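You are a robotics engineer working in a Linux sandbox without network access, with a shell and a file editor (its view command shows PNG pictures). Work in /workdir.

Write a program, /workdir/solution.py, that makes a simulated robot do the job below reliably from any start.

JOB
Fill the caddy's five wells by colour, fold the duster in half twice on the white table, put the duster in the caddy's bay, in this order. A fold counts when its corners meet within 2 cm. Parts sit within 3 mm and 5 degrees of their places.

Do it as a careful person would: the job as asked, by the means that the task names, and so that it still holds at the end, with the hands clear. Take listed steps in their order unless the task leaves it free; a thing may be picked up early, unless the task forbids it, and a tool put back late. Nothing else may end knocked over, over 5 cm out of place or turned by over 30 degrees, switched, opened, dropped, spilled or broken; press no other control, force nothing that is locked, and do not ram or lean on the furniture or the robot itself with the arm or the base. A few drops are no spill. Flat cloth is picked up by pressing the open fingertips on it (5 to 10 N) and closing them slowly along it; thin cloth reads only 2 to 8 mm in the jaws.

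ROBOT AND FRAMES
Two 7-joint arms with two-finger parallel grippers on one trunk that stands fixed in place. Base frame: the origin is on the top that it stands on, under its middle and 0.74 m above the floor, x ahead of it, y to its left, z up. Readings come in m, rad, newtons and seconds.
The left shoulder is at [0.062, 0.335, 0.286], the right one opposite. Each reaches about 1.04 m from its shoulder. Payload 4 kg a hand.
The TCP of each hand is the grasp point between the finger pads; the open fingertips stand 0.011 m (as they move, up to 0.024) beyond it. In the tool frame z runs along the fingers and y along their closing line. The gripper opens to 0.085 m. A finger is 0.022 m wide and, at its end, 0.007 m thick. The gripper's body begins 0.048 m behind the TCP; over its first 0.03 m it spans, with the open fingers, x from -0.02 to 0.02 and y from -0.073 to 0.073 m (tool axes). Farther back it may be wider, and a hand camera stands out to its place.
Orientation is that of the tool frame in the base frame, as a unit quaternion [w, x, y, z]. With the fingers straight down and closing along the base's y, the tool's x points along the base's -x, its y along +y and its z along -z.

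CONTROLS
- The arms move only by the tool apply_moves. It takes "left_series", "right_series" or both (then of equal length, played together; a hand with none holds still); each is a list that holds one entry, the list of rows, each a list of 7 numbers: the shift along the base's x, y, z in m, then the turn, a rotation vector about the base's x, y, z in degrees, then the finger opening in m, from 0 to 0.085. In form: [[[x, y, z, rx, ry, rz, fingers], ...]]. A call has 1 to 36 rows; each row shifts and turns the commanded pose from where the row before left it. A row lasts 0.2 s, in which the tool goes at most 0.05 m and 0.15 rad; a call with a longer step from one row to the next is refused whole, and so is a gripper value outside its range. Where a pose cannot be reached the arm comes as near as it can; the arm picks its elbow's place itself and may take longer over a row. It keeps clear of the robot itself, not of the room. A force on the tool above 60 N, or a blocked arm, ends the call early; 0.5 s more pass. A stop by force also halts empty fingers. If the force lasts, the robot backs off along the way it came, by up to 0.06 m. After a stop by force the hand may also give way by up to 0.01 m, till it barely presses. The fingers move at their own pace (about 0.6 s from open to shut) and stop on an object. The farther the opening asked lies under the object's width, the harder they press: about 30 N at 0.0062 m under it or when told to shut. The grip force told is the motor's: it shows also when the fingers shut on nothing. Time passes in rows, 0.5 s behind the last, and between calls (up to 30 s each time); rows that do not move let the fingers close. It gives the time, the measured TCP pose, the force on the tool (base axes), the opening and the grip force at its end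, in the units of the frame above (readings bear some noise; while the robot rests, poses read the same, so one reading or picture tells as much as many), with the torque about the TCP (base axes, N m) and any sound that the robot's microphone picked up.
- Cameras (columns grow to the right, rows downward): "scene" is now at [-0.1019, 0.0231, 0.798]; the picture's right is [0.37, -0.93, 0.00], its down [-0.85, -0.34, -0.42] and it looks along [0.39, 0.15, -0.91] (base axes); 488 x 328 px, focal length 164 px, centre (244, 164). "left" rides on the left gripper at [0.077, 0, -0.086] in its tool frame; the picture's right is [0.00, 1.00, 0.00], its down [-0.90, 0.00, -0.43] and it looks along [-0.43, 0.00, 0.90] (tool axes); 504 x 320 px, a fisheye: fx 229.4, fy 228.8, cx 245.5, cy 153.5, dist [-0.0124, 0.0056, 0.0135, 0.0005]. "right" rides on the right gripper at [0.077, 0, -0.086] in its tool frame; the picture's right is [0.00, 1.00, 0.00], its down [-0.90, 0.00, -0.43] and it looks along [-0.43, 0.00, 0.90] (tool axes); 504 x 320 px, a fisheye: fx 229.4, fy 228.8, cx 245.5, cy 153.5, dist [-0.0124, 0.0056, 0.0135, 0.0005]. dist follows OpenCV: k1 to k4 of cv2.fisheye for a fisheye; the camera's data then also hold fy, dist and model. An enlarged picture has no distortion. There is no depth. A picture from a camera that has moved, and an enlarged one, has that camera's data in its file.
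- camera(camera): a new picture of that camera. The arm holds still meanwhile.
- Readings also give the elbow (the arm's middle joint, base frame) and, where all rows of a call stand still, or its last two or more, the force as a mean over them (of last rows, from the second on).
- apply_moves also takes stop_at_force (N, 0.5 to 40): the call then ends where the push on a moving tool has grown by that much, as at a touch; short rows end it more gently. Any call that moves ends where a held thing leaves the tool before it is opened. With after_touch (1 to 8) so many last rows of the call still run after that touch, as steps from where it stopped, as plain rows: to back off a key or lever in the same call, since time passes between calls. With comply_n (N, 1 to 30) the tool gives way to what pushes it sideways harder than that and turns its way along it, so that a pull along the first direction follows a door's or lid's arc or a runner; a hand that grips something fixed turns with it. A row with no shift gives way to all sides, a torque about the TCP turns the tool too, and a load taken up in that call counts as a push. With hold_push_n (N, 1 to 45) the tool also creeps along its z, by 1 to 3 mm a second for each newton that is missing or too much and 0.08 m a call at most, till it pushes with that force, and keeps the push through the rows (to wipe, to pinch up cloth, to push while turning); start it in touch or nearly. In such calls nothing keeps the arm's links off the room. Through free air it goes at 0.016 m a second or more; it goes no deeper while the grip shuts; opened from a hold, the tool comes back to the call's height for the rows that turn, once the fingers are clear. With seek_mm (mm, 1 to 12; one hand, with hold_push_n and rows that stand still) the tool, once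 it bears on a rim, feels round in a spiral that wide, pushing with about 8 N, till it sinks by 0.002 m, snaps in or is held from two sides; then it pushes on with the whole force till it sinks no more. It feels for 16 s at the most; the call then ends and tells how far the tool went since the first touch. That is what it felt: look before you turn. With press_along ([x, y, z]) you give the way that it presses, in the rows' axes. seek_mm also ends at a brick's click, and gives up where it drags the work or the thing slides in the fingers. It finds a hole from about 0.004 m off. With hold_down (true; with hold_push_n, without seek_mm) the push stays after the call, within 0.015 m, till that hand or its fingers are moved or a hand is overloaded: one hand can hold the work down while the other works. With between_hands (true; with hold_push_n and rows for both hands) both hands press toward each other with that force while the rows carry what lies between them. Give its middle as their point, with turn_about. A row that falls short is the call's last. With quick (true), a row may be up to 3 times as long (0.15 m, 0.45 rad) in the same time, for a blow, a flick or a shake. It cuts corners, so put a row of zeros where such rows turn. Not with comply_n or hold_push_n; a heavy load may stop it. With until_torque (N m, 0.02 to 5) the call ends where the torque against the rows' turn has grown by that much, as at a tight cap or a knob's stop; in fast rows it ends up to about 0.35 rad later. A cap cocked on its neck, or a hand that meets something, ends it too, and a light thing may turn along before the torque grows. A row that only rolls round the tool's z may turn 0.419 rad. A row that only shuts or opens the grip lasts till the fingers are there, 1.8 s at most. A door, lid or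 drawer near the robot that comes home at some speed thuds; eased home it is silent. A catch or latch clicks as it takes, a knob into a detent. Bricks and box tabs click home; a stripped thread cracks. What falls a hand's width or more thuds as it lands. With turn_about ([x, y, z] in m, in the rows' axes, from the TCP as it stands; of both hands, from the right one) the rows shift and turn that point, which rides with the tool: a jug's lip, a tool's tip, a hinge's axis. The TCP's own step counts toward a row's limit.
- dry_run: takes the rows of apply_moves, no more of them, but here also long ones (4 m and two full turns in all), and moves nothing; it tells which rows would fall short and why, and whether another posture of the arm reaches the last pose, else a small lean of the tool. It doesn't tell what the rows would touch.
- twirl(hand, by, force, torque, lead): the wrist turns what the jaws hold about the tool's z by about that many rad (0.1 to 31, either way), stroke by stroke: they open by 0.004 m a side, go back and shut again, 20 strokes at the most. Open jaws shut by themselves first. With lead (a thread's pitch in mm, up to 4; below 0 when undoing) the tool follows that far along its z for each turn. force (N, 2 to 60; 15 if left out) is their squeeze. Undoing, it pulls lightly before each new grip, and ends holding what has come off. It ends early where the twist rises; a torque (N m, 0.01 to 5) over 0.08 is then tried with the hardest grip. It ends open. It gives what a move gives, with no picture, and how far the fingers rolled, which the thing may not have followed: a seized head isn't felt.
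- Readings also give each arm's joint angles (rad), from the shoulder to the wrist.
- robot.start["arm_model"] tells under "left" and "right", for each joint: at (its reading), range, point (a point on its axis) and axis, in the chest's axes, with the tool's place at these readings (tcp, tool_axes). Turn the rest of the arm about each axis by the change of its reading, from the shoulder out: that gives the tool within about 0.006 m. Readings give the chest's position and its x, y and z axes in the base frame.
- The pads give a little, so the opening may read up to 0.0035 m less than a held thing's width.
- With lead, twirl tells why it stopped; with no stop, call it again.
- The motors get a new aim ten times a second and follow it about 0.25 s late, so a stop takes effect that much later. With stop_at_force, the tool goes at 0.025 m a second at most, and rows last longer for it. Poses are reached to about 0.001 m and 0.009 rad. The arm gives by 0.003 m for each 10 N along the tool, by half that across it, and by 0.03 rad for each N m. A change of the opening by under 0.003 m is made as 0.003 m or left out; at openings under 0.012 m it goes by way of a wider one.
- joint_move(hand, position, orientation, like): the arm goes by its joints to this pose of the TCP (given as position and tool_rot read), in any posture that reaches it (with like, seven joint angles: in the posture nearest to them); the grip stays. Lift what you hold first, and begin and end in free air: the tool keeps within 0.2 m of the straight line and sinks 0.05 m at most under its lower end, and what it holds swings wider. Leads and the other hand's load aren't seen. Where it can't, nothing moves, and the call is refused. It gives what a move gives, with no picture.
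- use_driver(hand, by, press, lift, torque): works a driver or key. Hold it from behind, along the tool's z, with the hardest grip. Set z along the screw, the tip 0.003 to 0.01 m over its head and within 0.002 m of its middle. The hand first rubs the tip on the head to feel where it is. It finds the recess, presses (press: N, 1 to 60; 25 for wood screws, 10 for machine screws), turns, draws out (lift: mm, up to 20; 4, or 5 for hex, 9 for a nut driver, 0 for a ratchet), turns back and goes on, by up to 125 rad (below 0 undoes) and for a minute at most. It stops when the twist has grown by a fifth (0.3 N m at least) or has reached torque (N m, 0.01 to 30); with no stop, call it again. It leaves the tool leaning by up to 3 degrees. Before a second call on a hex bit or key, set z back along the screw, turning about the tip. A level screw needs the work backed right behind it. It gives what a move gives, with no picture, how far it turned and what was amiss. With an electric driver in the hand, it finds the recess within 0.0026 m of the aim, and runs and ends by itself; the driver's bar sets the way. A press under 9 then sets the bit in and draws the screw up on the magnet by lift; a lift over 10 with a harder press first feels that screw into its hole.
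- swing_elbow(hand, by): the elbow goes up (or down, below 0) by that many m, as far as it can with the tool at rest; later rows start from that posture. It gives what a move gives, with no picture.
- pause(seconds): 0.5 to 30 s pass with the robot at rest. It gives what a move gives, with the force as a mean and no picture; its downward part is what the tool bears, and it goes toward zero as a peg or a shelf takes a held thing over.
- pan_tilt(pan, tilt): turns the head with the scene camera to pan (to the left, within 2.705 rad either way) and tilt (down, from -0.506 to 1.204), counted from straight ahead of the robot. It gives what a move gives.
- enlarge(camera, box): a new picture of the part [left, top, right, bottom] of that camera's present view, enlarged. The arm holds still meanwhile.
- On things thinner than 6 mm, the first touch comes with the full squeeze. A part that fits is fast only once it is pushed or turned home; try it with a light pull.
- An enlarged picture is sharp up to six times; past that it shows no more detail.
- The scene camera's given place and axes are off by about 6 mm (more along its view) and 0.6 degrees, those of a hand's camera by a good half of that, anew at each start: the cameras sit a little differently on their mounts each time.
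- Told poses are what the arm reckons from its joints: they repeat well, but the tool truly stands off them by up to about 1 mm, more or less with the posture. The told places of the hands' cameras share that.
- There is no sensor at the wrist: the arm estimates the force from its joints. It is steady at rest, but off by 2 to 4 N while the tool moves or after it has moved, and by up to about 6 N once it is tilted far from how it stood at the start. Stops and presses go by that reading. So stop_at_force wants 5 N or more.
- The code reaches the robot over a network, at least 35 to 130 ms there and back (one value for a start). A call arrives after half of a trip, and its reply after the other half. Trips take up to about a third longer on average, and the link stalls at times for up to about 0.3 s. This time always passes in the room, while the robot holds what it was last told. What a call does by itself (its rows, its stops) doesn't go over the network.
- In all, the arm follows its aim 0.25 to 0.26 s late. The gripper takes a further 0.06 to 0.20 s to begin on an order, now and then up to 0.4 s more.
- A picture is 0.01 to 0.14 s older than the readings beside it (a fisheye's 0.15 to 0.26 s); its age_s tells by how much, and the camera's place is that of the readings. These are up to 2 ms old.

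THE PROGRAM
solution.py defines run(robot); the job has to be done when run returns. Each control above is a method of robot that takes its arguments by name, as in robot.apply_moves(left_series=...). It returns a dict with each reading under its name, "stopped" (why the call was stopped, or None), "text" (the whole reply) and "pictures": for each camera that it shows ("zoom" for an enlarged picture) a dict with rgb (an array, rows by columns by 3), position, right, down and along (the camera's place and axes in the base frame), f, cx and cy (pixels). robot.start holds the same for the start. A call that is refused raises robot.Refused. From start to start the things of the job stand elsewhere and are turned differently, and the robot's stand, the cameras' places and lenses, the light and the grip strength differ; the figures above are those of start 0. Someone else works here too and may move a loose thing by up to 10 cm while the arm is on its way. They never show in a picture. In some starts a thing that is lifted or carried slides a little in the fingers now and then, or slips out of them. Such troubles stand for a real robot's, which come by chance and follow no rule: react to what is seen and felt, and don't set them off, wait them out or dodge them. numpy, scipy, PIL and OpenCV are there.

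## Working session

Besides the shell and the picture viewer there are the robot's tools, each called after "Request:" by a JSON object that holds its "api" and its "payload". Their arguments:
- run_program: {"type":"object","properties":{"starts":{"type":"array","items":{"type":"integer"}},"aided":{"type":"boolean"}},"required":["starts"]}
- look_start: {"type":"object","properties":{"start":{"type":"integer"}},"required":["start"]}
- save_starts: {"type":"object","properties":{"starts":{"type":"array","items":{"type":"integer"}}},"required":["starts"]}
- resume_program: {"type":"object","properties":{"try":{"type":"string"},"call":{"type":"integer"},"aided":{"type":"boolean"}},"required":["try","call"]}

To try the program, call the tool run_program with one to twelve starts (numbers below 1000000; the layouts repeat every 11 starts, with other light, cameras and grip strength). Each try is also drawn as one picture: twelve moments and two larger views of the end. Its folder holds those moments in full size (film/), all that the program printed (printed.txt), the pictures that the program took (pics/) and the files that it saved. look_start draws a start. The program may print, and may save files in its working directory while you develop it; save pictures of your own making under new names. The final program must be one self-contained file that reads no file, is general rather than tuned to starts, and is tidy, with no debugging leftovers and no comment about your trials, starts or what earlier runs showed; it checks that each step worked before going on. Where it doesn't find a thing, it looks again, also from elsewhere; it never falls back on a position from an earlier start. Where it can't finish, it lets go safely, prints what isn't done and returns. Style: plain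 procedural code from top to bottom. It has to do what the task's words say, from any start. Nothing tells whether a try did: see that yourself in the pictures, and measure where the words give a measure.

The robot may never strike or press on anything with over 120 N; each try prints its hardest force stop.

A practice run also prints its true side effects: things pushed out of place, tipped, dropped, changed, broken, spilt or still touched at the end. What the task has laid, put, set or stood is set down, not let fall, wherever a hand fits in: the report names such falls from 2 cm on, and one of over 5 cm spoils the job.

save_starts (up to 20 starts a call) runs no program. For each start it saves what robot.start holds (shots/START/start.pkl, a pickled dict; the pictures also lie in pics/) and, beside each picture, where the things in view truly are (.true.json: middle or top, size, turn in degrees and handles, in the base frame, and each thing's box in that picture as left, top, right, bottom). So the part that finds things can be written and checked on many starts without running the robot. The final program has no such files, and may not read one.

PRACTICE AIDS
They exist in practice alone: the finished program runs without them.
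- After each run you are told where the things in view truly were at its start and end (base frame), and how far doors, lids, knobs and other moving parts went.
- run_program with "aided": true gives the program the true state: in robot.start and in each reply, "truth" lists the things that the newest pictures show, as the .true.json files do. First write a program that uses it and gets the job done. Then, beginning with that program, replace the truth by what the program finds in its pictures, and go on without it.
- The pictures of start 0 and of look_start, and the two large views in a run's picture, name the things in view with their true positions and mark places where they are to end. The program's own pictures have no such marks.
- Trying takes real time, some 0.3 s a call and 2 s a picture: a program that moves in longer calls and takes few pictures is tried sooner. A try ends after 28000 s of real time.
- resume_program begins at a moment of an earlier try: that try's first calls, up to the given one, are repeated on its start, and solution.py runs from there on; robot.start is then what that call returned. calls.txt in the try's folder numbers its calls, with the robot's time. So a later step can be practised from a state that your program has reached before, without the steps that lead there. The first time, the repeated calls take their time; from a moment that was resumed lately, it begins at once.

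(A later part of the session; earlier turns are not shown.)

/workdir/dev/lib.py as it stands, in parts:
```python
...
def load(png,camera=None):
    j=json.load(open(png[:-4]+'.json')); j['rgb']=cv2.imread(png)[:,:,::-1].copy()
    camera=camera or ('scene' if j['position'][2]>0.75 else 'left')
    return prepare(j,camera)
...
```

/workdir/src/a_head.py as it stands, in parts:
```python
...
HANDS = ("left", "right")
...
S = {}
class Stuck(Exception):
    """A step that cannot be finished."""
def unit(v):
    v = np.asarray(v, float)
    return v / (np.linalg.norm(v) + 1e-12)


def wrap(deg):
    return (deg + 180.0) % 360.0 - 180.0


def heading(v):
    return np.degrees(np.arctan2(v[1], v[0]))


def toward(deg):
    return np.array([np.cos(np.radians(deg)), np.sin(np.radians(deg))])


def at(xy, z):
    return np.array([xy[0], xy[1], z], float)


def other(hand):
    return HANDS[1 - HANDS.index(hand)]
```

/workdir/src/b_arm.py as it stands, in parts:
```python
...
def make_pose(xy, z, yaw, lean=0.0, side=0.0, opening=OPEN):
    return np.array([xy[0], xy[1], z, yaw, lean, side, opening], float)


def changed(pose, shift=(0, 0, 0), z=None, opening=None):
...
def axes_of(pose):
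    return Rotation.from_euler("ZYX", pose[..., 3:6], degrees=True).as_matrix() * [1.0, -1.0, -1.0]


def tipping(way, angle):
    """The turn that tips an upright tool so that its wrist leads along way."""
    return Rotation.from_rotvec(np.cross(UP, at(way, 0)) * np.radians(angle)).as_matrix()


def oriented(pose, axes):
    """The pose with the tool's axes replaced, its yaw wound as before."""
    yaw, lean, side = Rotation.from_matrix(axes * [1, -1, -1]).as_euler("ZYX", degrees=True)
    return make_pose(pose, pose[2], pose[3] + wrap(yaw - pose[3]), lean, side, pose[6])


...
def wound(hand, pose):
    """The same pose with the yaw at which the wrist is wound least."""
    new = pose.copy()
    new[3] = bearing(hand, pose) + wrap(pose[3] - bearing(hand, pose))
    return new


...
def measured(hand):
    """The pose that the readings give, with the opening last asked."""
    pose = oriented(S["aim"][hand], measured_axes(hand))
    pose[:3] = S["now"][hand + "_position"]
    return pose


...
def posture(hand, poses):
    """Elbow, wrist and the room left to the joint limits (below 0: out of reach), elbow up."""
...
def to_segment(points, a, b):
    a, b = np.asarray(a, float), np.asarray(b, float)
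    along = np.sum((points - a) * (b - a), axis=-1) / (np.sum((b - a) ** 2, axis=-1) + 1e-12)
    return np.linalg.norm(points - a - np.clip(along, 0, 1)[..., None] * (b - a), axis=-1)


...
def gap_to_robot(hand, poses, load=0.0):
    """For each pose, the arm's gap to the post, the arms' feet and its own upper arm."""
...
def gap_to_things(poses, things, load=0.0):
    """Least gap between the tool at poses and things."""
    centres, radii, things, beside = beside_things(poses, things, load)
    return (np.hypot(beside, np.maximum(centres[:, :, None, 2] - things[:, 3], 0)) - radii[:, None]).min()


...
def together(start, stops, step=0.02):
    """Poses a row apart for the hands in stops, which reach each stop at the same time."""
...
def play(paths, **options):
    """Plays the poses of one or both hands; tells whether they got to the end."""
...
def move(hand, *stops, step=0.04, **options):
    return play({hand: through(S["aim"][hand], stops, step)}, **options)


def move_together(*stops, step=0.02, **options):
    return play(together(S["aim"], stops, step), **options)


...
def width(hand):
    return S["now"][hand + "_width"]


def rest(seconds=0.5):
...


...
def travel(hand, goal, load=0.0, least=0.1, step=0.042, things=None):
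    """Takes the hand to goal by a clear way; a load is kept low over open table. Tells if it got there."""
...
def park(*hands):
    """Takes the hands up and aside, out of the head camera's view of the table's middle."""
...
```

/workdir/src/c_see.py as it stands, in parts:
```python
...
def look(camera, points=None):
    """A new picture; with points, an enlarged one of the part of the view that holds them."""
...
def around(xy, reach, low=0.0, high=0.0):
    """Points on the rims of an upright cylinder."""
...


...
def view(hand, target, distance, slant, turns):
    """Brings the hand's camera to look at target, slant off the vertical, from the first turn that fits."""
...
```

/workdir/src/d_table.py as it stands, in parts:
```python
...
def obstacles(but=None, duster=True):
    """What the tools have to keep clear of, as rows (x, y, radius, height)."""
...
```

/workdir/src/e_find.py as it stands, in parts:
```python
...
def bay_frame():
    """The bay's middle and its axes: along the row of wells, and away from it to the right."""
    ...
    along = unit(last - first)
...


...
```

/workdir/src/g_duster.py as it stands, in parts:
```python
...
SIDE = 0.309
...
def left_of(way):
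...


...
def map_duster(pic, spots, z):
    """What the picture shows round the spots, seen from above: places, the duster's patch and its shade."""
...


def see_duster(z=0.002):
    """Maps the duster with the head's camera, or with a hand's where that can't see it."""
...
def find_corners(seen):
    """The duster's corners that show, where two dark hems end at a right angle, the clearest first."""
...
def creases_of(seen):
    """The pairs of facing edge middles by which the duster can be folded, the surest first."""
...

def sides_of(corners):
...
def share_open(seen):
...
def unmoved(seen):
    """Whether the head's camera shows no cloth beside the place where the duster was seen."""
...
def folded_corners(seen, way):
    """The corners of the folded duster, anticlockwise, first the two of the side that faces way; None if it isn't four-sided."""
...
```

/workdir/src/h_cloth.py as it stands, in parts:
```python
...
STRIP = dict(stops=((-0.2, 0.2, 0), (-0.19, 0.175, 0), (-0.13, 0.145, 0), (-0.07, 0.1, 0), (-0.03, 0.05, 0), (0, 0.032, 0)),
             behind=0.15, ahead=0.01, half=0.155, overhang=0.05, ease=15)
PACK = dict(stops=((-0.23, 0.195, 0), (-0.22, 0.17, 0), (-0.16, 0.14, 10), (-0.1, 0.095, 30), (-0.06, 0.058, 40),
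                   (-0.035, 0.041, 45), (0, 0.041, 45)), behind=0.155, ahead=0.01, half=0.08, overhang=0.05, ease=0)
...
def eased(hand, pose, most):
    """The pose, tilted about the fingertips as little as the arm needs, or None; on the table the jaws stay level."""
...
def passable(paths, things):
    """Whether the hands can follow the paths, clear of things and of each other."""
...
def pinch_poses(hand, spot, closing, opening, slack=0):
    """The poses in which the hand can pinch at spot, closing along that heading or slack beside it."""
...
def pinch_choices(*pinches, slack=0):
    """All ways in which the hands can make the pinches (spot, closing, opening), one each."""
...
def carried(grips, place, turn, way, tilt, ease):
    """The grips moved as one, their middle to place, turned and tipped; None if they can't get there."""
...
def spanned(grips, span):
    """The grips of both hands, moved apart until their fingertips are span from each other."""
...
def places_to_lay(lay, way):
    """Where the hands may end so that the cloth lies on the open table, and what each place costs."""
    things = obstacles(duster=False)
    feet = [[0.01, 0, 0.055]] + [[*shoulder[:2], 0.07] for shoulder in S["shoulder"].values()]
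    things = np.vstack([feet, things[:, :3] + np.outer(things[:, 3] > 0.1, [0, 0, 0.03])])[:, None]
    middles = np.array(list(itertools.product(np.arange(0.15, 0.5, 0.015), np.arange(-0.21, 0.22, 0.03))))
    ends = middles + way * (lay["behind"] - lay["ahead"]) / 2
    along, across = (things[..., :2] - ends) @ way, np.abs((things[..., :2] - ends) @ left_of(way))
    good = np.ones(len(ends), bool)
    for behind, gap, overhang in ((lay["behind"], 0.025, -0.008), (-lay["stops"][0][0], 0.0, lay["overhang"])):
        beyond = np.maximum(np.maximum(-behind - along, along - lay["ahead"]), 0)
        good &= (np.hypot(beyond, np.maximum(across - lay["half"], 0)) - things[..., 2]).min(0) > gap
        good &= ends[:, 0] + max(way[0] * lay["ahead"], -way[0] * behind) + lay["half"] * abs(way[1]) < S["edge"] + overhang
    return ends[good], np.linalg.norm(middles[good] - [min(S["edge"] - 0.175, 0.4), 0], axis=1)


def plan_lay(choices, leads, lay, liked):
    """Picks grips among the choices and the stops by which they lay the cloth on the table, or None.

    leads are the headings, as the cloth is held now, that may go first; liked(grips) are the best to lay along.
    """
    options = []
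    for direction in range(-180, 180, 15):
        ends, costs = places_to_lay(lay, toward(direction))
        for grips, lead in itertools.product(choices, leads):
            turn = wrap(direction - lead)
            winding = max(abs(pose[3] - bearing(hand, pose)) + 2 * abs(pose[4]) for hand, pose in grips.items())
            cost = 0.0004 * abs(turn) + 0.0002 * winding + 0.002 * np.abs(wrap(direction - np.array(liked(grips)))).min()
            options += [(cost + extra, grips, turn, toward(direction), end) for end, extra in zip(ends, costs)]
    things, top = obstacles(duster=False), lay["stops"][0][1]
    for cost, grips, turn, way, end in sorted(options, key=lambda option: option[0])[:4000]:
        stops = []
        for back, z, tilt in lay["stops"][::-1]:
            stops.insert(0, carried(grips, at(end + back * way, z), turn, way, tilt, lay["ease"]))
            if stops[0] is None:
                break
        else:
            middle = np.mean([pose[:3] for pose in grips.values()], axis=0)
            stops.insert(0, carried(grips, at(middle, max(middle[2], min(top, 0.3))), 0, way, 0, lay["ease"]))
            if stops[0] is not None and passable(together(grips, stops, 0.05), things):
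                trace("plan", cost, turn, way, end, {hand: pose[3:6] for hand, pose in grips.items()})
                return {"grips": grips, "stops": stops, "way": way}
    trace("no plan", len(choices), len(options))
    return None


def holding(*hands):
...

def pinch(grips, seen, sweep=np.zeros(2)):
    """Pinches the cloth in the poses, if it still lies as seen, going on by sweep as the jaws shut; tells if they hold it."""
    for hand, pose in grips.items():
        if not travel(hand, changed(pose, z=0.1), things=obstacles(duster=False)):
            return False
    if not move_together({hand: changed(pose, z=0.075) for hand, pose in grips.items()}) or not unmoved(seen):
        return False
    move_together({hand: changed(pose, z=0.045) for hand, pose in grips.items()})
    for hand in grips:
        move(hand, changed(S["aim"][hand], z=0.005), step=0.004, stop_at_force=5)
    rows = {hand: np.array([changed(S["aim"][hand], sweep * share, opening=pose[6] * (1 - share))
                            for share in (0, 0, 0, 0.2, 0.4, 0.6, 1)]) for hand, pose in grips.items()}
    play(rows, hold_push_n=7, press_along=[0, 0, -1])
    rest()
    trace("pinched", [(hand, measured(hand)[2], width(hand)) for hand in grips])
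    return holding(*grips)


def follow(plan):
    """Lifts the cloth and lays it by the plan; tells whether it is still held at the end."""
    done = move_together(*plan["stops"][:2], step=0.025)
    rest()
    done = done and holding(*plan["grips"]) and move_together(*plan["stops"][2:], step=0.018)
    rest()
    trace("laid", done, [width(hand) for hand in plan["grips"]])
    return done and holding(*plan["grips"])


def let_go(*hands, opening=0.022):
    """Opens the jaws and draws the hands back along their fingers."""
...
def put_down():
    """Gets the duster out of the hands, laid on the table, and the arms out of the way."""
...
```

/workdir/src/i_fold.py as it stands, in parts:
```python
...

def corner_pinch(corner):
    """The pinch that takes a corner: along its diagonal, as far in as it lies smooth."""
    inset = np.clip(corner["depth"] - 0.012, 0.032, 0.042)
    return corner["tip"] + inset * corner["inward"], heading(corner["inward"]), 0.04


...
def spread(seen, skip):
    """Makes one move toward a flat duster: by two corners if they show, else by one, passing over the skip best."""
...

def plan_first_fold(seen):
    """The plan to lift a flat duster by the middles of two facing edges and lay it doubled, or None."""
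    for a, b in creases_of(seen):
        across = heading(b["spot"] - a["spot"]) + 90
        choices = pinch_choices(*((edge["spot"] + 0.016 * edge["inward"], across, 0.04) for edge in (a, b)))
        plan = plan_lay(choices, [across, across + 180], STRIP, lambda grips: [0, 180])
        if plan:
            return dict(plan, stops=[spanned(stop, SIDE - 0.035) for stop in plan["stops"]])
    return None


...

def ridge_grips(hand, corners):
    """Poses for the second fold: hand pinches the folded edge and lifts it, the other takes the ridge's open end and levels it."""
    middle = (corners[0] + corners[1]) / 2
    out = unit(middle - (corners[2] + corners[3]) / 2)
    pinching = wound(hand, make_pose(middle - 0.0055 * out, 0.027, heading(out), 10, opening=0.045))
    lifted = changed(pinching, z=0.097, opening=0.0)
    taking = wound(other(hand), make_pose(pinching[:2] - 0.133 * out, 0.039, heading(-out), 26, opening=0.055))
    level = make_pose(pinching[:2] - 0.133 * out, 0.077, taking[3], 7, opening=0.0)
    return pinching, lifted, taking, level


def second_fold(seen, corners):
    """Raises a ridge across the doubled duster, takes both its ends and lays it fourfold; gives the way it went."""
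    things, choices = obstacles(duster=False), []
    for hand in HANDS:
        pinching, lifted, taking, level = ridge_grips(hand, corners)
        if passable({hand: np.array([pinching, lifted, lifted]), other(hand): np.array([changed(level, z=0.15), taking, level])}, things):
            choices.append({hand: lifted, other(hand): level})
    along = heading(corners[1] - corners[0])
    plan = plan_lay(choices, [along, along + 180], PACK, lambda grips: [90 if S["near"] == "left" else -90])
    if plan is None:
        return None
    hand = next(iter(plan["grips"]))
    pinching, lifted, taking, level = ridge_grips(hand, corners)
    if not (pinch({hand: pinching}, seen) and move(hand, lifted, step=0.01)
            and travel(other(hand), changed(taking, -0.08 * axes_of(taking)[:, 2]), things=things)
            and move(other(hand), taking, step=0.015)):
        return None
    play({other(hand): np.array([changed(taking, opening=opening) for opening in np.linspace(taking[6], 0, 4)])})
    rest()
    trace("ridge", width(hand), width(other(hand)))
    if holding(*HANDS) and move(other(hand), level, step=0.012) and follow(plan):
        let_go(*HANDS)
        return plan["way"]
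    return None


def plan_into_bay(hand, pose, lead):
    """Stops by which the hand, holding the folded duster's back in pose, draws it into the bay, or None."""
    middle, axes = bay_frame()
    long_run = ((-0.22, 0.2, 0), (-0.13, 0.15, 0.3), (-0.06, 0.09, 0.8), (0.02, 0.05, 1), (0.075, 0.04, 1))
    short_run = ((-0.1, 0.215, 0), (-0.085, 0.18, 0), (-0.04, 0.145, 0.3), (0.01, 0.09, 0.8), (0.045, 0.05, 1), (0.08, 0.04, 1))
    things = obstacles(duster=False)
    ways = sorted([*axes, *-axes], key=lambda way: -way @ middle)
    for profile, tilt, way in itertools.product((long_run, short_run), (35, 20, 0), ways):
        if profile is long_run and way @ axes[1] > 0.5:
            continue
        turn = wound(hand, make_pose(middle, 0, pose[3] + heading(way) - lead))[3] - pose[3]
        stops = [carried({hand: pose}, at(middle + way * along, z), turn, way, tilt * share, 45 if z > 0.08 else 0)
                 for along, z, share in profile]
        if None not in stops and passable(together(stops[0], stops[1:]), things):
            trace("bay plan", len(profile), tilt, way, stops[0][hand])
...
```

```bash
cd /workdir; python3 - <<'E'
import re
p='src/h_cloth.py'; s=open(p).read()
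s=s.replace('''def plan_lay(choices, leads, lay, liked):
    """Picks grips among the choices and the stops by which they lay the cloth on the table, or None.

    leads are the headings, as the cloth is held now, that may go first; liked(grips) are the best to lay along.
    """''','''def plan_lay(choices, leads, lay, liked, suits=lambda stop, way: True):
    """Picks grips among the choices and the stops by which they lay the cloth on the table, or None.

    leads are the headings, as the cloth is held now, that may go first; liked(grips) are the best to lay along;
    suits(last stop, way) tells whether the work can go on from where the cloth would then lie.
    """''')
s=s.replace('''            if stops[0] is not None and passable(together(grips, stops, 0.05), things):
                trace("plan", cost, turn, way, end, {hand: pose[3:6] for hand, pose in grips.items()})
                return {"grips": grips, "stops": stops, "way": way}''','''            if stops[0] is not None and suits(stops[-1], way) and passable(together(grips, stops, 0.05), things):
                trace("plan", cost, turn, way, end, {hand: pose[3:6] for hand, pose in grips.items()})
                return {"grips": grips, "stops": stops, "way": way, "lead": toward(heading(way) - turn)}''')
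a=s.index('def pinch(grips'); b=s.index('def follow(')
s=s[:a]+'''def touch(grips, seen):
    """Sets the fingertips on the cloth in the poses, if it still lies as seen; tells whether they stand there."""
    for hand, pose in grips.items():
        if not travel(hand, changed(pose, z=0.1), things=obstacles(duster=False)):
            return False
    if not move_together({hand: changed(pose, z=0.075) for hand, pose in grips.items()}) or (seen and not unmoved(seen)):
        return False
    move_together({hand: changed(pose, z=0.045) for hand, pose in grips.items()})
    for hand in grips:
        move(hand, changed(S["aim"][hand], z=0.005), step=0.004, stop_at_force=5)
    return True


def pinch(grips, seen):
    """Pinches the cloth in the poses, if it still lies as seen; tells whether the jaws hold it."""
    if not touch(grips, seen):
        return False
    play({hand: np.array([changed(S["aim"][hand], opening=pose[6] * share) for share in (1, 1, 1, 0.8, 0.6, 0.4, 0)])
          for hand, pose in grips.items()}, hold_push_n=7, press_along=[0, 0, -1])
    rest()
    trace("pinched", [(hand, measured(hand)[2], width(hand)) for hand in grips])
    return holding(*grips)


def iron(seen, corners):
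    """Smooths out what pinches have left in the corners: pressed fingers spread along each diagonal, then across it."""
    def effort(grips):
        return sum(np.abs(pose - S["aim"][hand])[:6] @ [300, 300, 0, 1, 3, 3] for hand, pose in grips.items())

    for inset, turn, slide in ((0.066, 0, 0.036), (0.036, 90, 0.0)):
        spots = [(corner["tip"] + inset * corner["inward"], heading(corner["inward"]) + turn, 0.08) for corner in corners]
        choices = pinch_choices(*spots, slack=20)
        if not choices:
            for corner in corners if len(corners) > 1 and not turn else ():
                iron(seen, [corner])
                park(*HANDS)
            return
        grips = {hand: changed(pose, opening=0.004) for hand, pose in min(choices, key=effort).items()}
        if not touch(grips, None if turn else seen):
            return
        shares = np.append([0] * 4, np.linspace(0, 1, 17))
        play({hand: np.array([changed(S["aim"][hand], -share * slide * corner["inward"], opening=0.004 + 2 * 0.038 * share)
                              for share in shares]) for hand, corner in zip(grips, corners)}, hold_push_n=10, press_along=[0, 0, -1])
        move_together({hand: changed(S["aim"][hand], z=0.08) for hand in grips})


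'''+s[b:]
open(p,'w').write(s)

p='src/i_fold.py'; s=open(p).read()
a=s.index('def plan_first_fold'); b=s.index('def ridge_grips')
s=s[:a]+'''def corners_ahead(corners, a, b, lead):
    """Those of the corners that lie flat, half a side along lead from the ends a and b of a crease."""
    return [corner for corner in corners if corner["bare"] > 0.5 and corner["inward"] @ lead < -0.4
            and min(np.linalg.norm(edge["spot"] + SIDE / 2 * lead - corner["tip"]) for edge in (a, b)) < 0.03]


def plan_first_fold(seen):
    """The plan to lift a flat duster by the middles of two facing edges and lay it doubled, its best half below; or None."""
    creases = creases_of(seen)
    corners = find_corners(seen) if creases else []
    back = 180 if S["near"] == "left" else 0
    ways = [(corners_ahead(corners, a, b, toward(lead)), a, b, lead) for a, b in creases
            for lead in heading(b["spot"] - a["spot"]) + np.array([90, -90])]
    for below, a, b, lead in sorted(ways, key=lambda way: abs(wrap(way[3] - back)) - 360 * len(way[0])):
        choices = pinch_choices(*((edge["spot"] + 0.016 * edge["inward"], lead, 0.04) for edge in (a, b)))
        plan = plan_lay(choices, [lead], STRIP, lambda grips: [back])
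        if plan:
            trace("below", len(below))
            return dict(plan, stops=[spanned(stop, SIDE - 0.035) for stop in plan["stops"]], below=below)
    return None


def first_fold(seen, plan):
    """Makes the first fold; gives the way that its back faces, or None."""
    if pinch(plan["grips"], seen) and follow(plan):
        let_go(*HANDS)
        return {"way": plan["way"]}
    return None


def open_corners(corners):
    """The two corners of the doubled duster at which its own corners lie."""
    return [{"tip": corners[k], "inward": unit(unit(corners[k - 1] - corners[k]) + unit(corners[k - 3] - corners[k]))} for k in (2, 3)]


'''+s[b:]
a=s.index('def second_fold')
s=s[:a]+'''def second_fold(seen, corners):
    """Raises a ridge across the doubled duster, takes both its ends and lays it fourfold.

    Gives the way that its back faces and the way along that from the closed corner, or None.
    """
    def along_back(stop):
        closed, opened = stop.values()
        return closed[:2], unit(opened[:2] - closed[:2])

    things, choices = obstacles(duster=False), []
    for hand in HANDS:
        pinching, lifted, taking, level = ridge_grips(hand, corners)
        if passable({hand: np.array([pinching, lifted, lifted]), other(hand): np.array([changed(level, z=0.15), taking, level])}, things):
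            choices.append({hand: lifted, other(hand): level})
    leads = heading(corners[1] - corners[0]) + np.array([0, 180])
    for safe in (True, False):
        plan = plan_lay(choices, leads, PACK, lambda grips: [90 if S["near"] == "left" else -90],
                        lambda stop, way: plan_into_bay(*along_back(stop), way, safe))
        if plan:
            break
    else:
        return None
    hand = next(iter(plan["grips"]))
    pinching, lifted, taking, level = ridge_grips(hand, corners)
    if not (pinch({hand: pinching}, seen) and move(hand, lifted, step=0.01) and clamp(other(hand), taking)):
        return None
    if holding(*HANDS) and move(other(hand), level, step=0.012) and follow(plan):
        let_go(*HANDS)
        return {"way": plan["way"], "along": along_back(plan["stops"][-1])[1]}
    return None


def neat(seen, way, folds):
    """The corners of the duster, its back facing way, if it lies neatly folded that many times; else None."""
    corners = folded_corners(seen, way)
    if corners is None:
        return None
    sides = sides_of(corners)
    trace("neat", folds, sides, share_open(seen))
    over = sides - np.array([SIDE / folds, SIDE / 2] * 2)
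    return corners if -0.025 < over.min() and over.max() < 0.02 else None


# ---------------------------------------------------------------- into the bay

# Ways into the bay: how far past its middle the hand goes, how high, and how much of its tip ahead it has.
# The first draws the pack along the table, the second up over the table's rear edge, the third lowers it in.
DRAWN = ((-0.17, 0.04, 1), (-0.135, 0.058, 1), (-0.08, 0.058, 1), (-0.02, 0.058, 1), (0.03, 0.045, 1), (0.07, 0.042, 1))
HAULED = ((-0.04, 0.2, 0), (-0.04, 0.115, 0.5), (0.0, 0.07, 1))
LOWERED = ((-0.1, 0.215, 0), (-0.085, 0.18, 0), (-0.04, 0.145, 0.3), (0.01, 0.09, 0.8), (0.045, 0.05, 1), (0.075, 0.042, 1))
TABLE_DEPTH = 0.68
CLAMP_TILT, CLAMP_OFF = 50, 0.016  # how far the hand that clamps the pack is tipped, and how far off its middle it holds


def clamp(hand, pose):
    """Slides the open jaws along the fingers over the raised layers and shuts them; tells whether they hold."""
    if not (travel(hand, changed(pose, -0.08 * axes_of(pose)[:, 2]), things=obstacles(duster=False)) and move(hand, pose, step=0.012)):
        return False
    play({hand: np.array([changed(pose, opening=opening) for opening in np.linspace(pose[6], 0, 5)])})
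    rest()
    trace("clamp", width(hand), width(other(hand)))
    return holding(hand)


def hand_over_grips(corner, along, out):
    """The poses in which the far hand lifts the pack's closed corner and the near hand clamps its back, or None."""
    near, far = S["near"], other(S["near"])
    upright = wound(near, make_pose(corner + 0.074 * along, 0.04, heading(along), opening=0.036))
    pose = eased(near, oriented(upright, tipping(out, CLAMP_TILT) @ axes_of(upright)), 10)
    diagonal = unit(along - out)
    for lifting in [] if pose is None else pinch_poses(far, corner + 0.018 * diagonal, heading(diagonal) + 90, 0.036):
        paths = {near: np.array([changed(pose, -0.08 * axes_of(pose)[:, 2]), pose]),
                 far: np.array([changed(lifting, z=0.095, opening=0.0)] * 2)}
        if toward(lifting[3]) @ diagonal < 0 and passable(paths, obstacles(duster=False)):
            return {far: lifting, near: pose}
    return None


def ways_into_bay(start, out, safe):
    """The ways to try for a pack held at start, its back facing out: (way, profile, turn, whether it hangs)."""
    middle, axes = bay_frame()
    tall = obstacles(duster=False)
    tall = tall[tall[:, 3] > 0.03]
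    ways = []
    for way in sorted([*axes, *-axes], key=lambda way: -way @ middle):
        turn = wrap(heading(way) - heading(out))
        run = middle + DRAWN[0][0] * way - start
        if (abs(turn) < 25 and unit(run) @ way > 0.95
                and (to_segment(tall[:, :2], start, middle) - tall[:, 2]).min(initial=1) > SIDE / 4 + 0.015):
            ways.append((0, way, DRAWN, turn, False))
        brink = S["edge"] - TABLE_DEPTH - middle[0]
        if way[0] > 0.95 and -0.25 < brink < -0.11:
            ways.append((1, way, tuple((brink + a, z, share) for a, z, share in HAULED) + DRAWN[2:], turn, True))
        if not safe:
            ways += [(2, way, LOWERED, turn, True), (3, way, LOWERED, turn + 180, True)]
    return [way[1:] for way in sorted(ways, key=lambda way: way[0])]


def plan_into_bay(corner, along, out, safe):
    """The grips and stops that bring the pack into the bay, or None; with safe only by ways on which it always trails."""
    hand, middle = S["near"], bay_frame()[0]
    ways = ways_into_bay(corner + SIDE / 4 * along, out, safe)
    grips = hand_over_grips(corner, along, out) if ways else None
    if grips is None:
        return None
    things, held = obstacles(duster=False), grips[hand]
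    upright = {hand: make_pose(held, held[2], held[3] + wrap(heading(along) - held[3]))}
    for (way, profile, turn, hangs), tilt in itertools.product(ways, (CLAMP_TILT, 35, 20, 10)):
        turn = wound(hand, make_pose(middle, 0, upright[hand][3] + turn))[3] - upright[hand][3]
        line_in = middle + CLAMP_OFF * toward(heading(along) + turn)
        marks = [(at(line_in + way * a, z), turn, share * (tilt if a > 0 else max(tilt, 35))) for a, z, share in profile]
        if not hangs:
            marks = [(held[:3] * (1 - t) + marks[0][0] * t, turn * t, CLAMP_TILT) for t in (0.15, 0.3, 0.5, 0.75)] + marks
        stops = [carried(upright, place, turned, way, tipped, 30) for place, turned, tipped in marks]
        if None not in stops and passable(together(stops[0], stops[1:]), things):
            return {"grips": grips, "stops": stops, "way": way, "tilt": tilt,
                    "hanging": hangs and carried(upright, at(held[:2] - 0.04 * out, 0.185), 0, out, 0, 30)}
    return None


def put_in_bay(seen, plan):
    """Takes all four layers of the pack's back and draws it into the bay; gives the way that its back faces, or None."""
    near, far = S["near"], other(S["near"])
    trace("bay plan", plan["way"], plan["tilt"], plan["grips"], plan["hanging"], [stop[near][3:6] for stop in plan["stops"]])
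    if not (pinch({far: plan["grips"][far]}, seen) and move(far, changed(S["aim"][far], z=0.095), step=0.008)
            and clamp(near, plan["grips"][near])):
        return None
    let_go(far, opening=0.03)
    park(far)
    if plan["hanging"]:
        things = obstacles(duster=False)
        things[:, 2] += 0.06 * (things[:, 3] < 0.15)
        if not (move_together(plan["hanging"], step=0.015)
                and travel(near, plan["stops"][0][near], load=0.17, least=0.2, step=0.025, things=things)):
            return None
    if not move_together(*plan["stops"], step=0.018):
        return None
    let_go(near)
    return {"way": plan["way"]}


def fold_duster():
    S["heap"] = np.zeros((0, 4))
    folds, laid, spreads, ironed = 0, None, 0, False
    for _ in range(24):
        put_down()
        seen = see_duster(0.002 + 0.003 * folds)
        corners = neat(seen, laid["way"], folds) if folds else None
        if corners is not None and folds == 2:
            closed, opened = sorted(corners[:2], key=lambda corner: corner @ laid["along"])
            plan = plan_into_bay(closed, unit(opened - closed), -left_of(unit(corners[1] - corners[0])), False)
            corners = corners if plan else None
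        if corners is None:
            folds, plan = 0, plan_first_fold(seen)
            if plan is None:
                spread(seen, spreads // 4)
                spreads, ironed = spreads + 1, False
                continue
        rough = [] if ironed or folds == 2 else open_corners(corners) if folds else plan["below"]
        if rough:
            iron(seen, rough)
            ironed = True
            continue
        done = (first_fold(seen, plan) if folds == 0 else second_fold(seen, corners) if folds == 1 else put_in_bay(seen, plan))
        if done:
            folds, laid, ironed = folds + 1, done, False
        if folds == 3:
            view(S["near"], at(bay_frame()[0], 0), 0.33, 10, (0, 30, -30, 60, -60))
            pic = look(S["near"], around(bay_frame()[0], 0.15))
            neat(map_duster(pic, around(bay_frame()[0], 0.12)[:, :2], 0.012), laid["way"], 2)
            put_down()
            return
    raise Stuck("the duster is not folded and in the bay")
'''
open(p,'w').write(s)
E
cat > /tmp/r.py <<'E'
exec(open('/workdir/dev/lib.py').read())
import time
np.set_printoptions(precision=3,suppress=True,linewidth=200)
for f in sys.argv[1:]:
    d=pickle.load(open('/workdir/runs/'+f+'/end.pkl','rb')); S.clear(); S.update(d); S["heap"]=np.zeros((0,4))
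    print(f,S['near'],S['edge'],bay_frame()[0],S['leaflet'])
    def trace(*a): print('    ',*a)
    for w1 in (180,0,90,-90):
        way=toward(w1); m=np.array([min(S['edge']-0.175,0.4),0]) ; r=-left_of(way)
        corners=np.array([m+way*0.0775+r*0.155,m+way*0.0775-r*0.155,m-way*0.0775-r*0.155,m-way*0.0775+r*0.155])
        class R: pass
        t=time.time()
        def pinch(g,seen): return False
        print('  w1',w1); second_fold(None,corners); print('     %.1fs'%(time.time()-t))
E
python3 /tmp/r.py 010_start4 010_start7 010_start2 010_start8 010_start10
```

```text
010_start4 left 0.4875000000000004 [0.326 0.574] [-0.088  0.397  1.37 ]
  w1 180
     plan 0.02870128192058456 0.0 [0. 1.] [0.315 0.072] {'right': array([180.,  10.,   0.]), 'left': array([0., 7., 0.])}
     0.3s
  w1 0
     no plan 2 18088
     no plan 2 18088
     16.0s
  w1 90
     no plan 1 9044
     no plan 1 9044
     10.6s
  w1 -90
     no plan 1 9044
     plan 0.22229685877354124 0.0 [1. 0.] [0.372 0.   ] {'right': array([-90.,  10.,   0.]), 'left': array([90.,  7.,  0.])}
     6.3s
010_start7 left 0.4400000000000003 [0.272 0.524] [-0.143  0.267 -1.15 ]
  w1 180
     plan 0.06570177034330703 -15.0 [0.259 0.966] [0.289 0.07 ] {'right': array([180.,  10.,   0.]), 'left': array([0., 7., 0.])}
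     0.4s
  w1 0
     no plan 2 13652
     no plan 2 13652
     15.8s
  w1 90
     no plan 0 0
     no plan 0 0
     0.4s
  w1 -90
     no plan 0 0
     no plan 0 0
     0.4s
010_start2 right 0.6050000000000004 [ 0.076 -0.576] [  0.414  -0.349 190.061]
  w1 180
     no plan 0 0
     no plan 0 0
     0.5s
  w1 0
     no plan 2 11752
     no plan 2 11752
     21.7s
  w1 90
     no plan 0 0
     no plan 0 0
     0.5s
  w1 -90
     no plan 0 0
     no plan 0 0
     0.5s
010_start8 right 0.6050000000000004 [ 0.074 -0.58 ] [  0.397  -0.449 189.704]
  w1 180
     no plan 0 0
     no plan 0 0
     0.5s
  w1 0
     no plan 2 16760
     no plan 2 16760
     19.4s
  w1 90
     no plan 1 8380
     no plan 1 8380
     12.0s
  w1 -90
     no plan 1 8380
     no plan 1 8380
     12.0s
010_start10 right 0.6050000000000004 [ 0.077 -0.574] [  0.388  -0.469 190.646]
  w1 180
     no plan 0 0
     no plan 0 0
     0.5s
  w1 0
     no plan 2 17552
     no plan 2 17552
     19.8s
  w1 90
     no plan 1 8776
     no plan 1 8776
     12.2s
  w1 -90
     no plan 1 8776
     no plan 1 8776
     12.5s
```

```bash
cd /workdir; cat > /tmp/r2.py <<'E'
exec(open('/workdir/dev/lib.py').read())
np.set_printoptions(precision=3,suppress=True,linewidth=200)
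for f in sys.argv[1:]:
    d=pickle.load(open('/workdir/runs/'+f+'/end.pkl','rb')); S.clear(); S.update(d); S["heap"]=np.zeros((0,4))
    print(f,S['near'],S['edge'],bay_frame()[0],S['leaflet']); things=obstacles(duster=False)
    ys=np.arange(0.21,-0.22,-0.06)
    print("ridge grips, w1 = 180 | 0 | 90 | -90; y from +.21 to -.21")
    for x in np.arange(0.45,0.14,-0.05):
        row=[]
        for w1 in (180,0,90,-90):
            t=''
            for y in ys:
                way=toward(w1); m=np.array([x,y]); r=-left_of(way)
                corners=np.array([m+way*0.0775+r*0.155,m+way*0.0775-r*0.155,m-way*0.0775-r*0.155,m-way*0.0775+r*0.155])
                k=0
                for i,hand in enumerate(HANDS):
                    pinching, lifted, taking, level = ridge_grips(hand, corners)
                    k+=(i+1)*passable({hand: np.array([pinching, lifted, lifted]), other(hand): np.array([changed(level, z=0.15), taking, level])}, things)
                t+='.LR2'[k]
            row.append(t)
        print('%.2f'%x,' | '.join(row))
    for chir in (1,-1):
        print("hand-over, along = %s of out; out = 180|135|90|45|0|-45|-90|-135 (spine middle)"%('right' if chir>0 else 'left'))
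        for x in np.arange(0.5,0.14,-0.05):
            row=[]
            for o in (180,135,90,45,0,-45,-90,-135):
                t=''
                for y in ys:
                    out=toward(o); along=-chir*left_of(out); c=np.array([x,y])-0.0775*along
                    t+='.' if hand_over_grips(c,along,out) is None else 'S' if plan_into_bay(c,along,out,True) else 'u' if plan_into_bay(c,along,out,False) else 'h'
                row.append(t)
            print('%.2f'%x,' | '.join(row))
E
time python3 /tmp/r2.py 010_start7 010_start2
```

```text
010_start7 left 0.4400000000000003 [0.272 0.524] [-0.143  0.267 -1.15 ]
ridge grips, w1 = 180 | 0 | 90 | -90; y from +.21 to -.21
0.45 .RR22LL. | .RR22LL. | LLLLLLLL | RRRRRRRR
0.40 .R2222L. | .L2222R. | LLLLLLLL | RRRRRRRR
0.35 .RR22LL. | .L2222R. | LLLLLLLL | RRRRRRRR
0.30 .RR22LL. | .LL22RR. | ....L... | ...R....
0.25 .RR..LL. | .LL..RR. | ........ | ........
0.20 .RR..LL. | ........ | ........ | ........
0.15 .R....L. | ........ | ........ | ........
hand-over, along = right of out; out = 180|135|90|45|0|-45|-90|-135 (spine middle)
0.50 ........ | ....uu.. | uuuuuuuu | uuuuuuuu | ........ | ........ | ........ | ......u.
0.45 ........ | .....uu. | uuuuuuuS | uuuuuuuu | ........ | ........ | ........ | .....u..
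0.40 ........ | ......u. | uuuuuSSS | uuuuuuuu | ........ | ........ | ...u.... | ....u...
0.35 ........ | ........ | uuSSSSSS | uuuuuuuu | ........ | ........ | ...u.... | ...u....
0.30 ........ | ........ | SSSS.SS. | uuuuuuuu | ....uu.. | ........ | ........ | ..uu....
0.25 ........ | ........ | ........ | uuuuuuuu | ...uuu.. | ........ | ........ | ..uu....
0.20 ........ | ........ | ........ | .uuuuuuu | ...uuuuu | ........ | ........ | ..uu....
0.15 ........ | ........ | ........ | .uuu...u | ...uuuu. | ........ | ........ | ........
hand-over, along = left of out; out = 180|135|90|45|0|-45|-90|-135 (spine middle)
0.50 ..uuuuuu | ....uuuu | ........ | uuuuuu.. | ........ | ........ | ........ | ...uuu..
0.45 ...uuuuu | .....uuu | ........ | uuuuu... | ........ | ........ | ........ | ...uuuu.
0.40 ..uuuuuu | ......uu | ........ | uuuu.... | uuu..... | ........ | ........ | ....uu..
0.35 .....uuu | ......uu | ........ | uuu..... | uuuuu... | ........ | ........ | ........
0.30 ........ | ......uu | ........ | uu...... | uuuuuu.. | ........ | ........ | ........
0.25 ........ | ......u. | ........ | uu...... | uuuuuu.. | .u.u.... | ........ | ........
0.20 ........ | ........ | ........ | u....... | uuuuu... | ........ | ........ | ........
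0.15 ........ | ........ | ........ | ........ | uuuuu... | ........ | ........ | ........
010_start2 right 0.6050000000000004 [ 0.076 -0.576] [  0.414  -0.349 190.061]
ridge grips, w1 = 180 | 0 | 90 | -90; y from +.21 to -.21
0.45 ........ | ........ | LL...... | RRR.....
0.40 ........ | .L222... | LLL..... | RRR.....
0.35 .RR22... | .L222... | LLL..... | RRR.....
0.30 .RR22... | .LL22... | ........ | ...R....
0.25 .RR..... | .LL..... | ........ | ........
0.20 .RR..L.. | ........ | ........ | ........
0.15 .R...... | ........ | ........ | ........
hand-over, along = right of out; out = 180|135|90|45|0|-45|-90|-135 (spine middle)
0.50 SSS..... | ..SS.... | ........ | ........ | ........ | ........ | ........ | ........
0.45 SSS..... | .SSS.... | ........ | ........ | ........ | ........ | ........ | SSS.....
0.40 SSSS.... | ..SS.... | ........ | ........ | ........ | ........ | ........ | SS......
0.35 SSS..... | ........ | ........ | ........ | ........ | ........ | ........ | SS......
0.30 ........ | ........ | ........ | ........ | ........ | ........ | ........ | SS......
0.25 ........ | ........ | ........ | ....S... | ..SS.... | ........ | ........ | .S......
0.20 ........ | ........ | ........ | ........ | ...SS... | .......S | ........ | ........
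0.15 ........ | ........ | ........ | ........ | ...SS... | ........ | ........ | ........
hand-over, along = left of out; out = 180|135|90|45|0|-45|-90|-135 (spine middle)
0.50 ........ | ........ | ........ | ........ | ........ | ........ | ........ | ..u.....
0.45 ........ | ..u..... | ........ | ........ | ........ | ........ | ........ | .uu.....
0.40 ........ | ...u.... | ....u... | ........ | ........ | ........ | u....... | .u......
0.35 ........ | ....u... | ....u... | ........ | ........ | ........ | uuu..... | ........
0.30 ........ | ....uu.. | ........ | ........ | ........ | uu...... | .uu..... | ........
0.25 ........ | ....uu.. | ........ | ........ | ..uuu... | uu...... | ........ | ........
0.20 ........ | ....uu.. | ........ | ........ | uuuuu... | uu...... | ........ | ........
0.15 ........ | ........ | ........ | ........ | .uuuu... | u...uuu. | ........ | ........
real	0m16.677s
user	0m16.307s
sys	0m0.245s
```

```bash
cd /workdir; python3 - <<'E'
p='src/h_cloth.py'; s=open(p).read()
s=s.replace('''PACK = dict(stops=((-0.23, 0.195, 0), (-0.22, 0.17, 0), (-0.16, 0.14, 10), (-0.1, 0.095, 30), (-0.06, 0.058, 40),''','''PACK = dict(stops=((-0.23, 0.195, 20), (-0.22, 0.17, 20), (-0.16, 0.14, 25), (-0.1, 0.095, 35), (-0.06, 0.058, 40),''')
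s=s.replace("np.arange(-0.21, 0.22, 0.03)","np.arange(-0.24, 0.25, 0.03)")
open(p,'w').write(s)
p='src/i_fold.py'; s=open(p).read()
a=s.index('def hand_over_grips'); b=s.index('def put_in_bay')
s=s[:a]+'''def hand_over_grips(corner, along, out):
    """The poses in which the far hand can lift the pack's closed corner and the near hand clamp its back."""
    near, far = S["near"], other(S["near"])
    diagonal, things = unit(along - out), obstacles(duster=False)
    for side in (0, 180):
        upright = wound(near, make_pose(corner + 0.074 * along, 0.04, heading(along) + side, opening=0.036))
        pose = eased(near, oriented(upright, tipping(out, CLAMP_TILT) @ axes_of(upright)), 20)
        for lifting in [] if pose is None else pinch_poses(far, corner + 0.018 * diagonal, heading(diagonal) + 90, 0.036):
            paths = {near: np.array([changed(pose, -0.08 * axes_of(pose)[:, 2]), pose]),
                     far: np.array([changed(lifting, z=0.095, opening=0.0)] * 2)}
            if toward(lifting[3]) @ diagonal < 0 and passable(paths, things):
                yield {far: lifting, near: pose}


def ways_into_bay(start, out, safe):
    """The ways to try for a pack held at start, its back facing out: (way, profile, turn, whether it hangs)."""
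    middle, axes = bay_frame()
    tall = obstacles(duster=False)
    tall = tall[tall[:, 3] > 0.03]
    free = (to_segment(tall[:, :2], start, middle) - tall[:, 2]).min(initial=1) > SIDE / 4 + 0.015
    brink = S["edge"] - TABLE_DEPTH - middle[0]
    ways = []
    for way in sorted([*axes, *-axes], key=lambda way: -way @ middle):
        turn = wrap(heading(way) - heading(out))
        if free and abs(turn) < 25 and unit(middle + DRAWN[0][0] * way - start) @ way > 0.94:
            ways.append((0, way, DRAWN, turn, False))
        if way[0] > 0.95 and -0.25 < brink < -0.11:
            ways.append((1, way, tuple((brink + a, z, share) for a, z, share in HAULED) + DRAWN[2:], turn, True))
        if not safe:
            ways += [(2, way, LOWERED, turn, True), (3, way, LOWERED, turn + 180, True)]
    return [way[1:] for way in sorted(ways, key=lambda way: way[0])]


def plan_into_bay(corner, along, out, safe):
    """The grips and stops that bring the pack into the bay, or None; with safe only by ways on which it always trails."""
    hand, middle, things = S["near"], bay_frame()[0], obstacles(duster=False)
    ways = ways_into_bay(corner + SIDE / 4 * along, out, safe)
    choices = list(hand_over_grips(corner, along, out)) if ways else []
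    for (way, profile, turn, hangs), tilt, grips in itertools.product(ways, (CLAMP_TILT, 35, 20, 10), choices):
        held = grips[hand]
        upright = {hand: make_pose(held, held[2], held[3] + wrap(2 * (heading(along) - held[3])) / 2)}
        line_in = middle + CLAMP_OFF * toward(heading(along) + turn)
        for whole in (turn, turn - 360 * np.sign(turn)) if hangs else (turn,):
            marks = [(at(line_in + way * a, z), whole, share * np.interp(a, (-0.08, 0.03), (CLAMP_TILT, tilt))) for a, z, share in profile]
            if not hangs:
                marks = [(held[:3] * (1 - t) + marks[0][0] * t, turn * t, CLAMP_TILT) for t in (0.15, 0.3, 0.5, 0.75)] + marks
            stops = [carried(upright, place, turned, way, tipped, 30) for place, turned, tipped in marks]
            if None not in stops and passable(together(stops[0], stops[1:]), things):
                return {"grips": grips, "stops": stops, "way": way, "tilt": tilt,
                        "hanging": hangs and carried(upright, at(held[:2] - 0.04 * out, 0.185), 0, out, 20, 30)}
    return None


'''+s[b:]
s=s.replace("HAULED = ((-0.04, 0.2, 0), (-0.04, 0.115, 0.5), (0.0, 0.07, 1))","HAULED = ((-0.05, 0.2, 1), (-0.05, 0.115, 1), (0.0, 0.07, 1))")
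s=s.replace('''        plan = plan_lay(choices, [lead], STRIP, lambda grips: [back])
''','''        plan = plan_lay(choices, [lead], STRIP, lambda grips: [back], leaves_room)
''')
s=s.replace('''    creases = creases_of(seen)
    corners = find_corners(seen) if creases else []
    back = 180 if S["near"] == "left" else 0
''','''    def leaves_room(stop, way):
        middle, half = np.mean([pose[:2] for pose in stop.values()], axis=0) + 0.01 * way, SIDE / 2 * left_of(way)
        strip = middle + np.array([-half, half, half - SIDE / 2 * way, -half - SIDE / 2 * way])
        return all(ridge_choices(strip + shift) for shift in LEEWAY)

    creases = creases_of(seen)
    corners = find_corners(seen) if creases else []
    back = 180
''')
s=s.replace('''def second_fold(seen, corners):''','''def ridge_choices(corners):
    """For each hand that can raise the ridge, where both hands then hold it."""
    things, choices = obstacles(duster=False), []
    for hand in HANDS:
        pinching, lifted, taking, level = ridge_grips(hand, corners)
        if passable({hand: np.array([pinching, lifted, lifted]), other(hand): np.array([changed(level, z=0.15), taking, level])}, things):
            choices.append({hand: lifted, other(hand): level})
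    return choices


def second_fold(seen, corners):''')
a=s.index('    things, choices = obstacles(duster=False), []',s.index('def second_fold')); b=s.index('    hand = next(iter(plan["grips"]))')
s=s[:a]+'''    def leaves_room(stop, way):
        corner, along = along_back(stop)
        return all(plan_into_bay(corner + shift, along, way, safe) for shift in LEEWAY)

    leads = heading(corners[1] - corners[0]) + np.array([0, 180])
    for safe in (True, False):
        plan = plan_lay(ridge_choices(corners), leads, PACK, lambda grips: [90 if S["near"] == "left" else -90], leaves_room)
        if plan:
            break
    else:
        return None
'''+s[b:]
s=s.replace('''def corner_pinch(corner):''','''LEEWAY = 0.012 * toward(np.arange(0, 360, 90)).T  # how far from its planned place laid cloth may come to lie


def corner_pinch(corner):''')
open(p,'w').write(s)
E
sed -i 's/for chir in (1,-1):/for chir in (1,-1):/; s/hand_over_grips(c,along,out) is None/not list(hand_over_grips(c,along,out))/' /tmp/r2.py; python3 /tmp/r2.py 010_start7 010_start2 | grep -v "^0.15\|^0.50" | awk '/^ridge/{skip=6} skip>0{skip--; next} {print}'
```

```text
010_start7 left 0.4400000000000003 [0.272 0.524] [-0.143  0.267 -1.15 ]
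0.20 .RR..LL. | ........ | ........ | ........
hand-over, along = right of out; out = 180|135|90|45|0|-45|-90|-135 (spine middle)
0.45 ....uuuu | uu...uu. | uuuuuuSS | uuuuuuuu | ........ | ........ | ........ | uuuuuu..
0.40 ......uu | ......u. | uuuuSSSS | uuuuuuuu | ........ | ........ | ...u.... | .uuuu...
0.35 ......uu | ........ | uuSSSSSS | uuuuuuuu | ........ | ........ | ...u.... | .uuu....
0.30 ........ | ........ | SSSS.SS. | uuuuuuuu | ....uu.. | ........ | ........ | uuuu....
0.25 ........ | ........ | SSSSS... | uuuuuuuu | ...uuu.. | ........ | ........ | ..uu....
0.20 ........ | ........ | ........ | .uuuuuuu | ...uuuuu | ........ | ........ | ..uu....
hand-over, along = left of out; out = 180|135|90|45|0|-45|-90|-135 (spine middle)
0.45 ...uuuuu | .....uuu | uuuuuuSS | uuuuuuuu | ........ | ........ | ........ | ...uuuu.
0.40 ..uuuuuu | ......uu | uuuuSSSS | uuuuuuuu | uuu..... | ........ | ........ | ....uu..
0.35 .....uuu | ......uu | uuSSSSSS | uuuuuuuu | uuuuu... | ........ | ........ | ........
0.30 ........ | ......uu | SSSS.SSS | uuuuuuuu | uuuuuu.. | ........ | ........ | ........
0.25 ........ | ......u. | S.....SS | uuuuuuuu | uuuuuu.. | .u.u.... | ........ | ........
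0.20 ........ | ........ | .......S | uuuuuuuu | uuuuu... | ........ | ........ | ........
010_start2 right 0.6050000000000004 [ 0.076 -0.576] [  0.414  -0.349 190.061]
0.20 .RR..L.. | ........ | ........ | ........
hand-over, along = right of out; out = 180|135|90|45|0|-45|-90|-135 (spine middle)
0.45 SSS..... | .SSS.... | ........ | ........ | ........ | ........ | ........ | SSS.....
0.40 SSSS.... | ..SS.... | ........ | ........ | ........ | ........ | S....... | SS......
0.35 SSS..... | ........ | ........ | ........ | ........ | ........ | SS...... | SS......
0.30 ........ | ........ | ........ | ........ | ........ | SS...... | SSS..... | SS......
0.25 ........ | ........ | ........ | ....S.S. | ..SSS... | SS...... | SS...... | .S......
0.20 ........ | ........ | ........ | ........ | ...SS... | SS.....S | S....... | ........
hand-over, along = left of out; out = 180|135|90|45|0|-45|-90|-135 (spine middle)
0.45 uuuu.... | ..uuu... | ........ | ........ | ........ | ........ | ........ | .uu.....
0.40 uu...... | ...uuu.. | ....u... | ........ | ........ | ........ | u....... | .u......
0.35 uu...... | ....uu.. | ....u... | ........ | ........ | ........ | uuu..... | ........
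0.30 ........ | ....uu.. | ........ | ........ | ........ | uu...... | .uu..... | ........
0.25 ........ | ....uu.. | ........ | ........ | ..uuu... | uu...... | ........ | ........
0.20 ........ | ....uu.. | ........ | ........ | uuuuu... | uu...... | ........ | ........
```

```bash
cd /workdir; cat > /tmp/r3.py <<'E'
exec(open('/workdir/dev/lib.py').read())
np.set_printoptions(precision=3,suppress=True,linewidth=200)
d=pickle.load(open('/workdir/runs/010_start2/end.pkl','rb')); S.clear(); S.update(d); S["heap"]=np.zeros((0,4))
things=obstacles(duster=False); middle=bay_frame()[0]; way=toward(0)
prof=tuple((-0.151+a,z,sh) for a,z,sh in HAULED)+DRAWN[2:]
for off in (0.016,-0.016):
  for tilt in (35,20):
    print(off,tilt)
    for a,z,sh in prof:
        st=carried({'right':make_pose((0,0),0,0)},at(middle+[a,off],z),90,way,np.interp(a,(-0.08,0.03),(50,tilt)),30)
        if st is None: print('   none',a); continue
        p=st['right']; print('   ',p[:6],'room %.2f robot %.3f things %.3f'%(posture('right',p)[2][0],gap_to_robot('right',p)[0],gap_to_things(p,things)))
E
python3 /tmp/r3.py; python3 - <<'E'
import pickle
s=pickle.load(open('/workdir/shots/2/start.pkl','rb')); print(s['arm_model']['right']['range'])
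E
```

```text
0.016 35
    [ -0.125  -0.563   0.2    90.    -10.     50.   ] room 0.19 robot 0.116 things 0.176
    [ -0.125  -0.563   0.115  90.    -10.     50.   ] room 0.09 robot 0.109 things 0.092
    [ -0.075  -0.563   0.07   90.    -10.     50.   ] room 0.16 robot 0.095 things 0.044
    [-0.004 -0.56   0.058 90.     0.    50.   ] room 0.17 robot 0.074 things 0.017
    [ 0.056 -0.56   0.058 90.     0.    41.818] room 0.26 robot 0.083 things 0.039
    [ 0.106 -0.56   0.045 90.     0.    35.   ] room 0.33 robot 0.101 things 0.002
    [ 0.146 -0.56   0.042 90.     0.    35.   ] room 0.48 robot 0.124 things -0.010
0.016 20
    [ -0.125  -0.563   0.2    90.    -10.     50.   ] room 0.19 robot 0.116 things 0.176
    [ -0.125  -0.563   0.115  90.    -10.     50.   ] room 0.09 robot 0.109 things 0.092
    [ -0.075  -0.563   0.07   90.    -10.     50.   ] room 0.16 robot 0.095 things 0.044
    [-0.004 -0.56   0.058 90.     0.    50.   ] room 0.17 robot 0.074 things 0.017
    [ 0.056 -0.56   0.058 90.     0.    33.636] room 0.16 robot 0.080 things 0.048
    [ 0.106 -0.56   0.045 90.     0.    20.   ] room 0.13 robot 0.089 things 0.021
    [ 0.146 -0.56   0.042 90.     0.    20.   ] room 0.24 robot 0.109 things -0.007
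-0.016 35
    [-0.125 -0.592  0.2   90.     0.    50.   ] room 0.18 robot 0.121 things 0.176
    [-0.125 -0.592  0.115 90.     0.    50.   ] room 0.07 robot 0.105 things 0.092
    [-0.075 -0.592  0.07  90.     0.    50.   ] room 0.14 robot 0.113 things 0.044
    [-0.004 -0.592  0.058 90.     0.    50.   ] room 0.30 robot 0.106 things 0.017
    [ 0.056 -0.592  0.058 90.     0.    41.818] room 0.38 robot 0.114 things 0.044
    [ 0.106 -0.592  0.045 90.     0.    35.   ] room 0.45 robot 0.128 things 0.009
    [ 0.146 -0.592  0.042 90.     0.    35.   ] room 0.59 robot 0.149 things -0.015
-0.016 20
    [-0.125 -0.592  0.2   90.     0.    50.   ] room 0.18 robot 0.121 things 0.176
    [-0.125 -0.592  0.115 90.     0.    50.   ] room 0.07 robot 0.105 things 0.092
    [-0.075 -0.592  0.07  90.     0.    50.   ] room 0.14 robot 0.113 things 0.044
    [-0.004 -0.592  0.058 90.     0.    50.   ] room 0.30 robot 0.106 things 0.017
    [ 0.056 -0.592  0.058 90.     0.    33.636] room 0.29 robot 0.111 things 0.056
    [ 0.106 -0.592  0.045 90.     0.    20.   ] room 0.26 robot 0.119 things 0.025
    [ 0.146 -0.592  0.042 90.     0.    20.   ] room 0.37 robot 0.136 things 0.001
[[-3.05433, 3.05433], [-2.19911, 2.19911], [-3.05433, 3.05433], [0.03491, 2.53073], [-3.05433, 3.05433], [-2.04204, 2.04204], [-3.05433, 3.05433]]
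```

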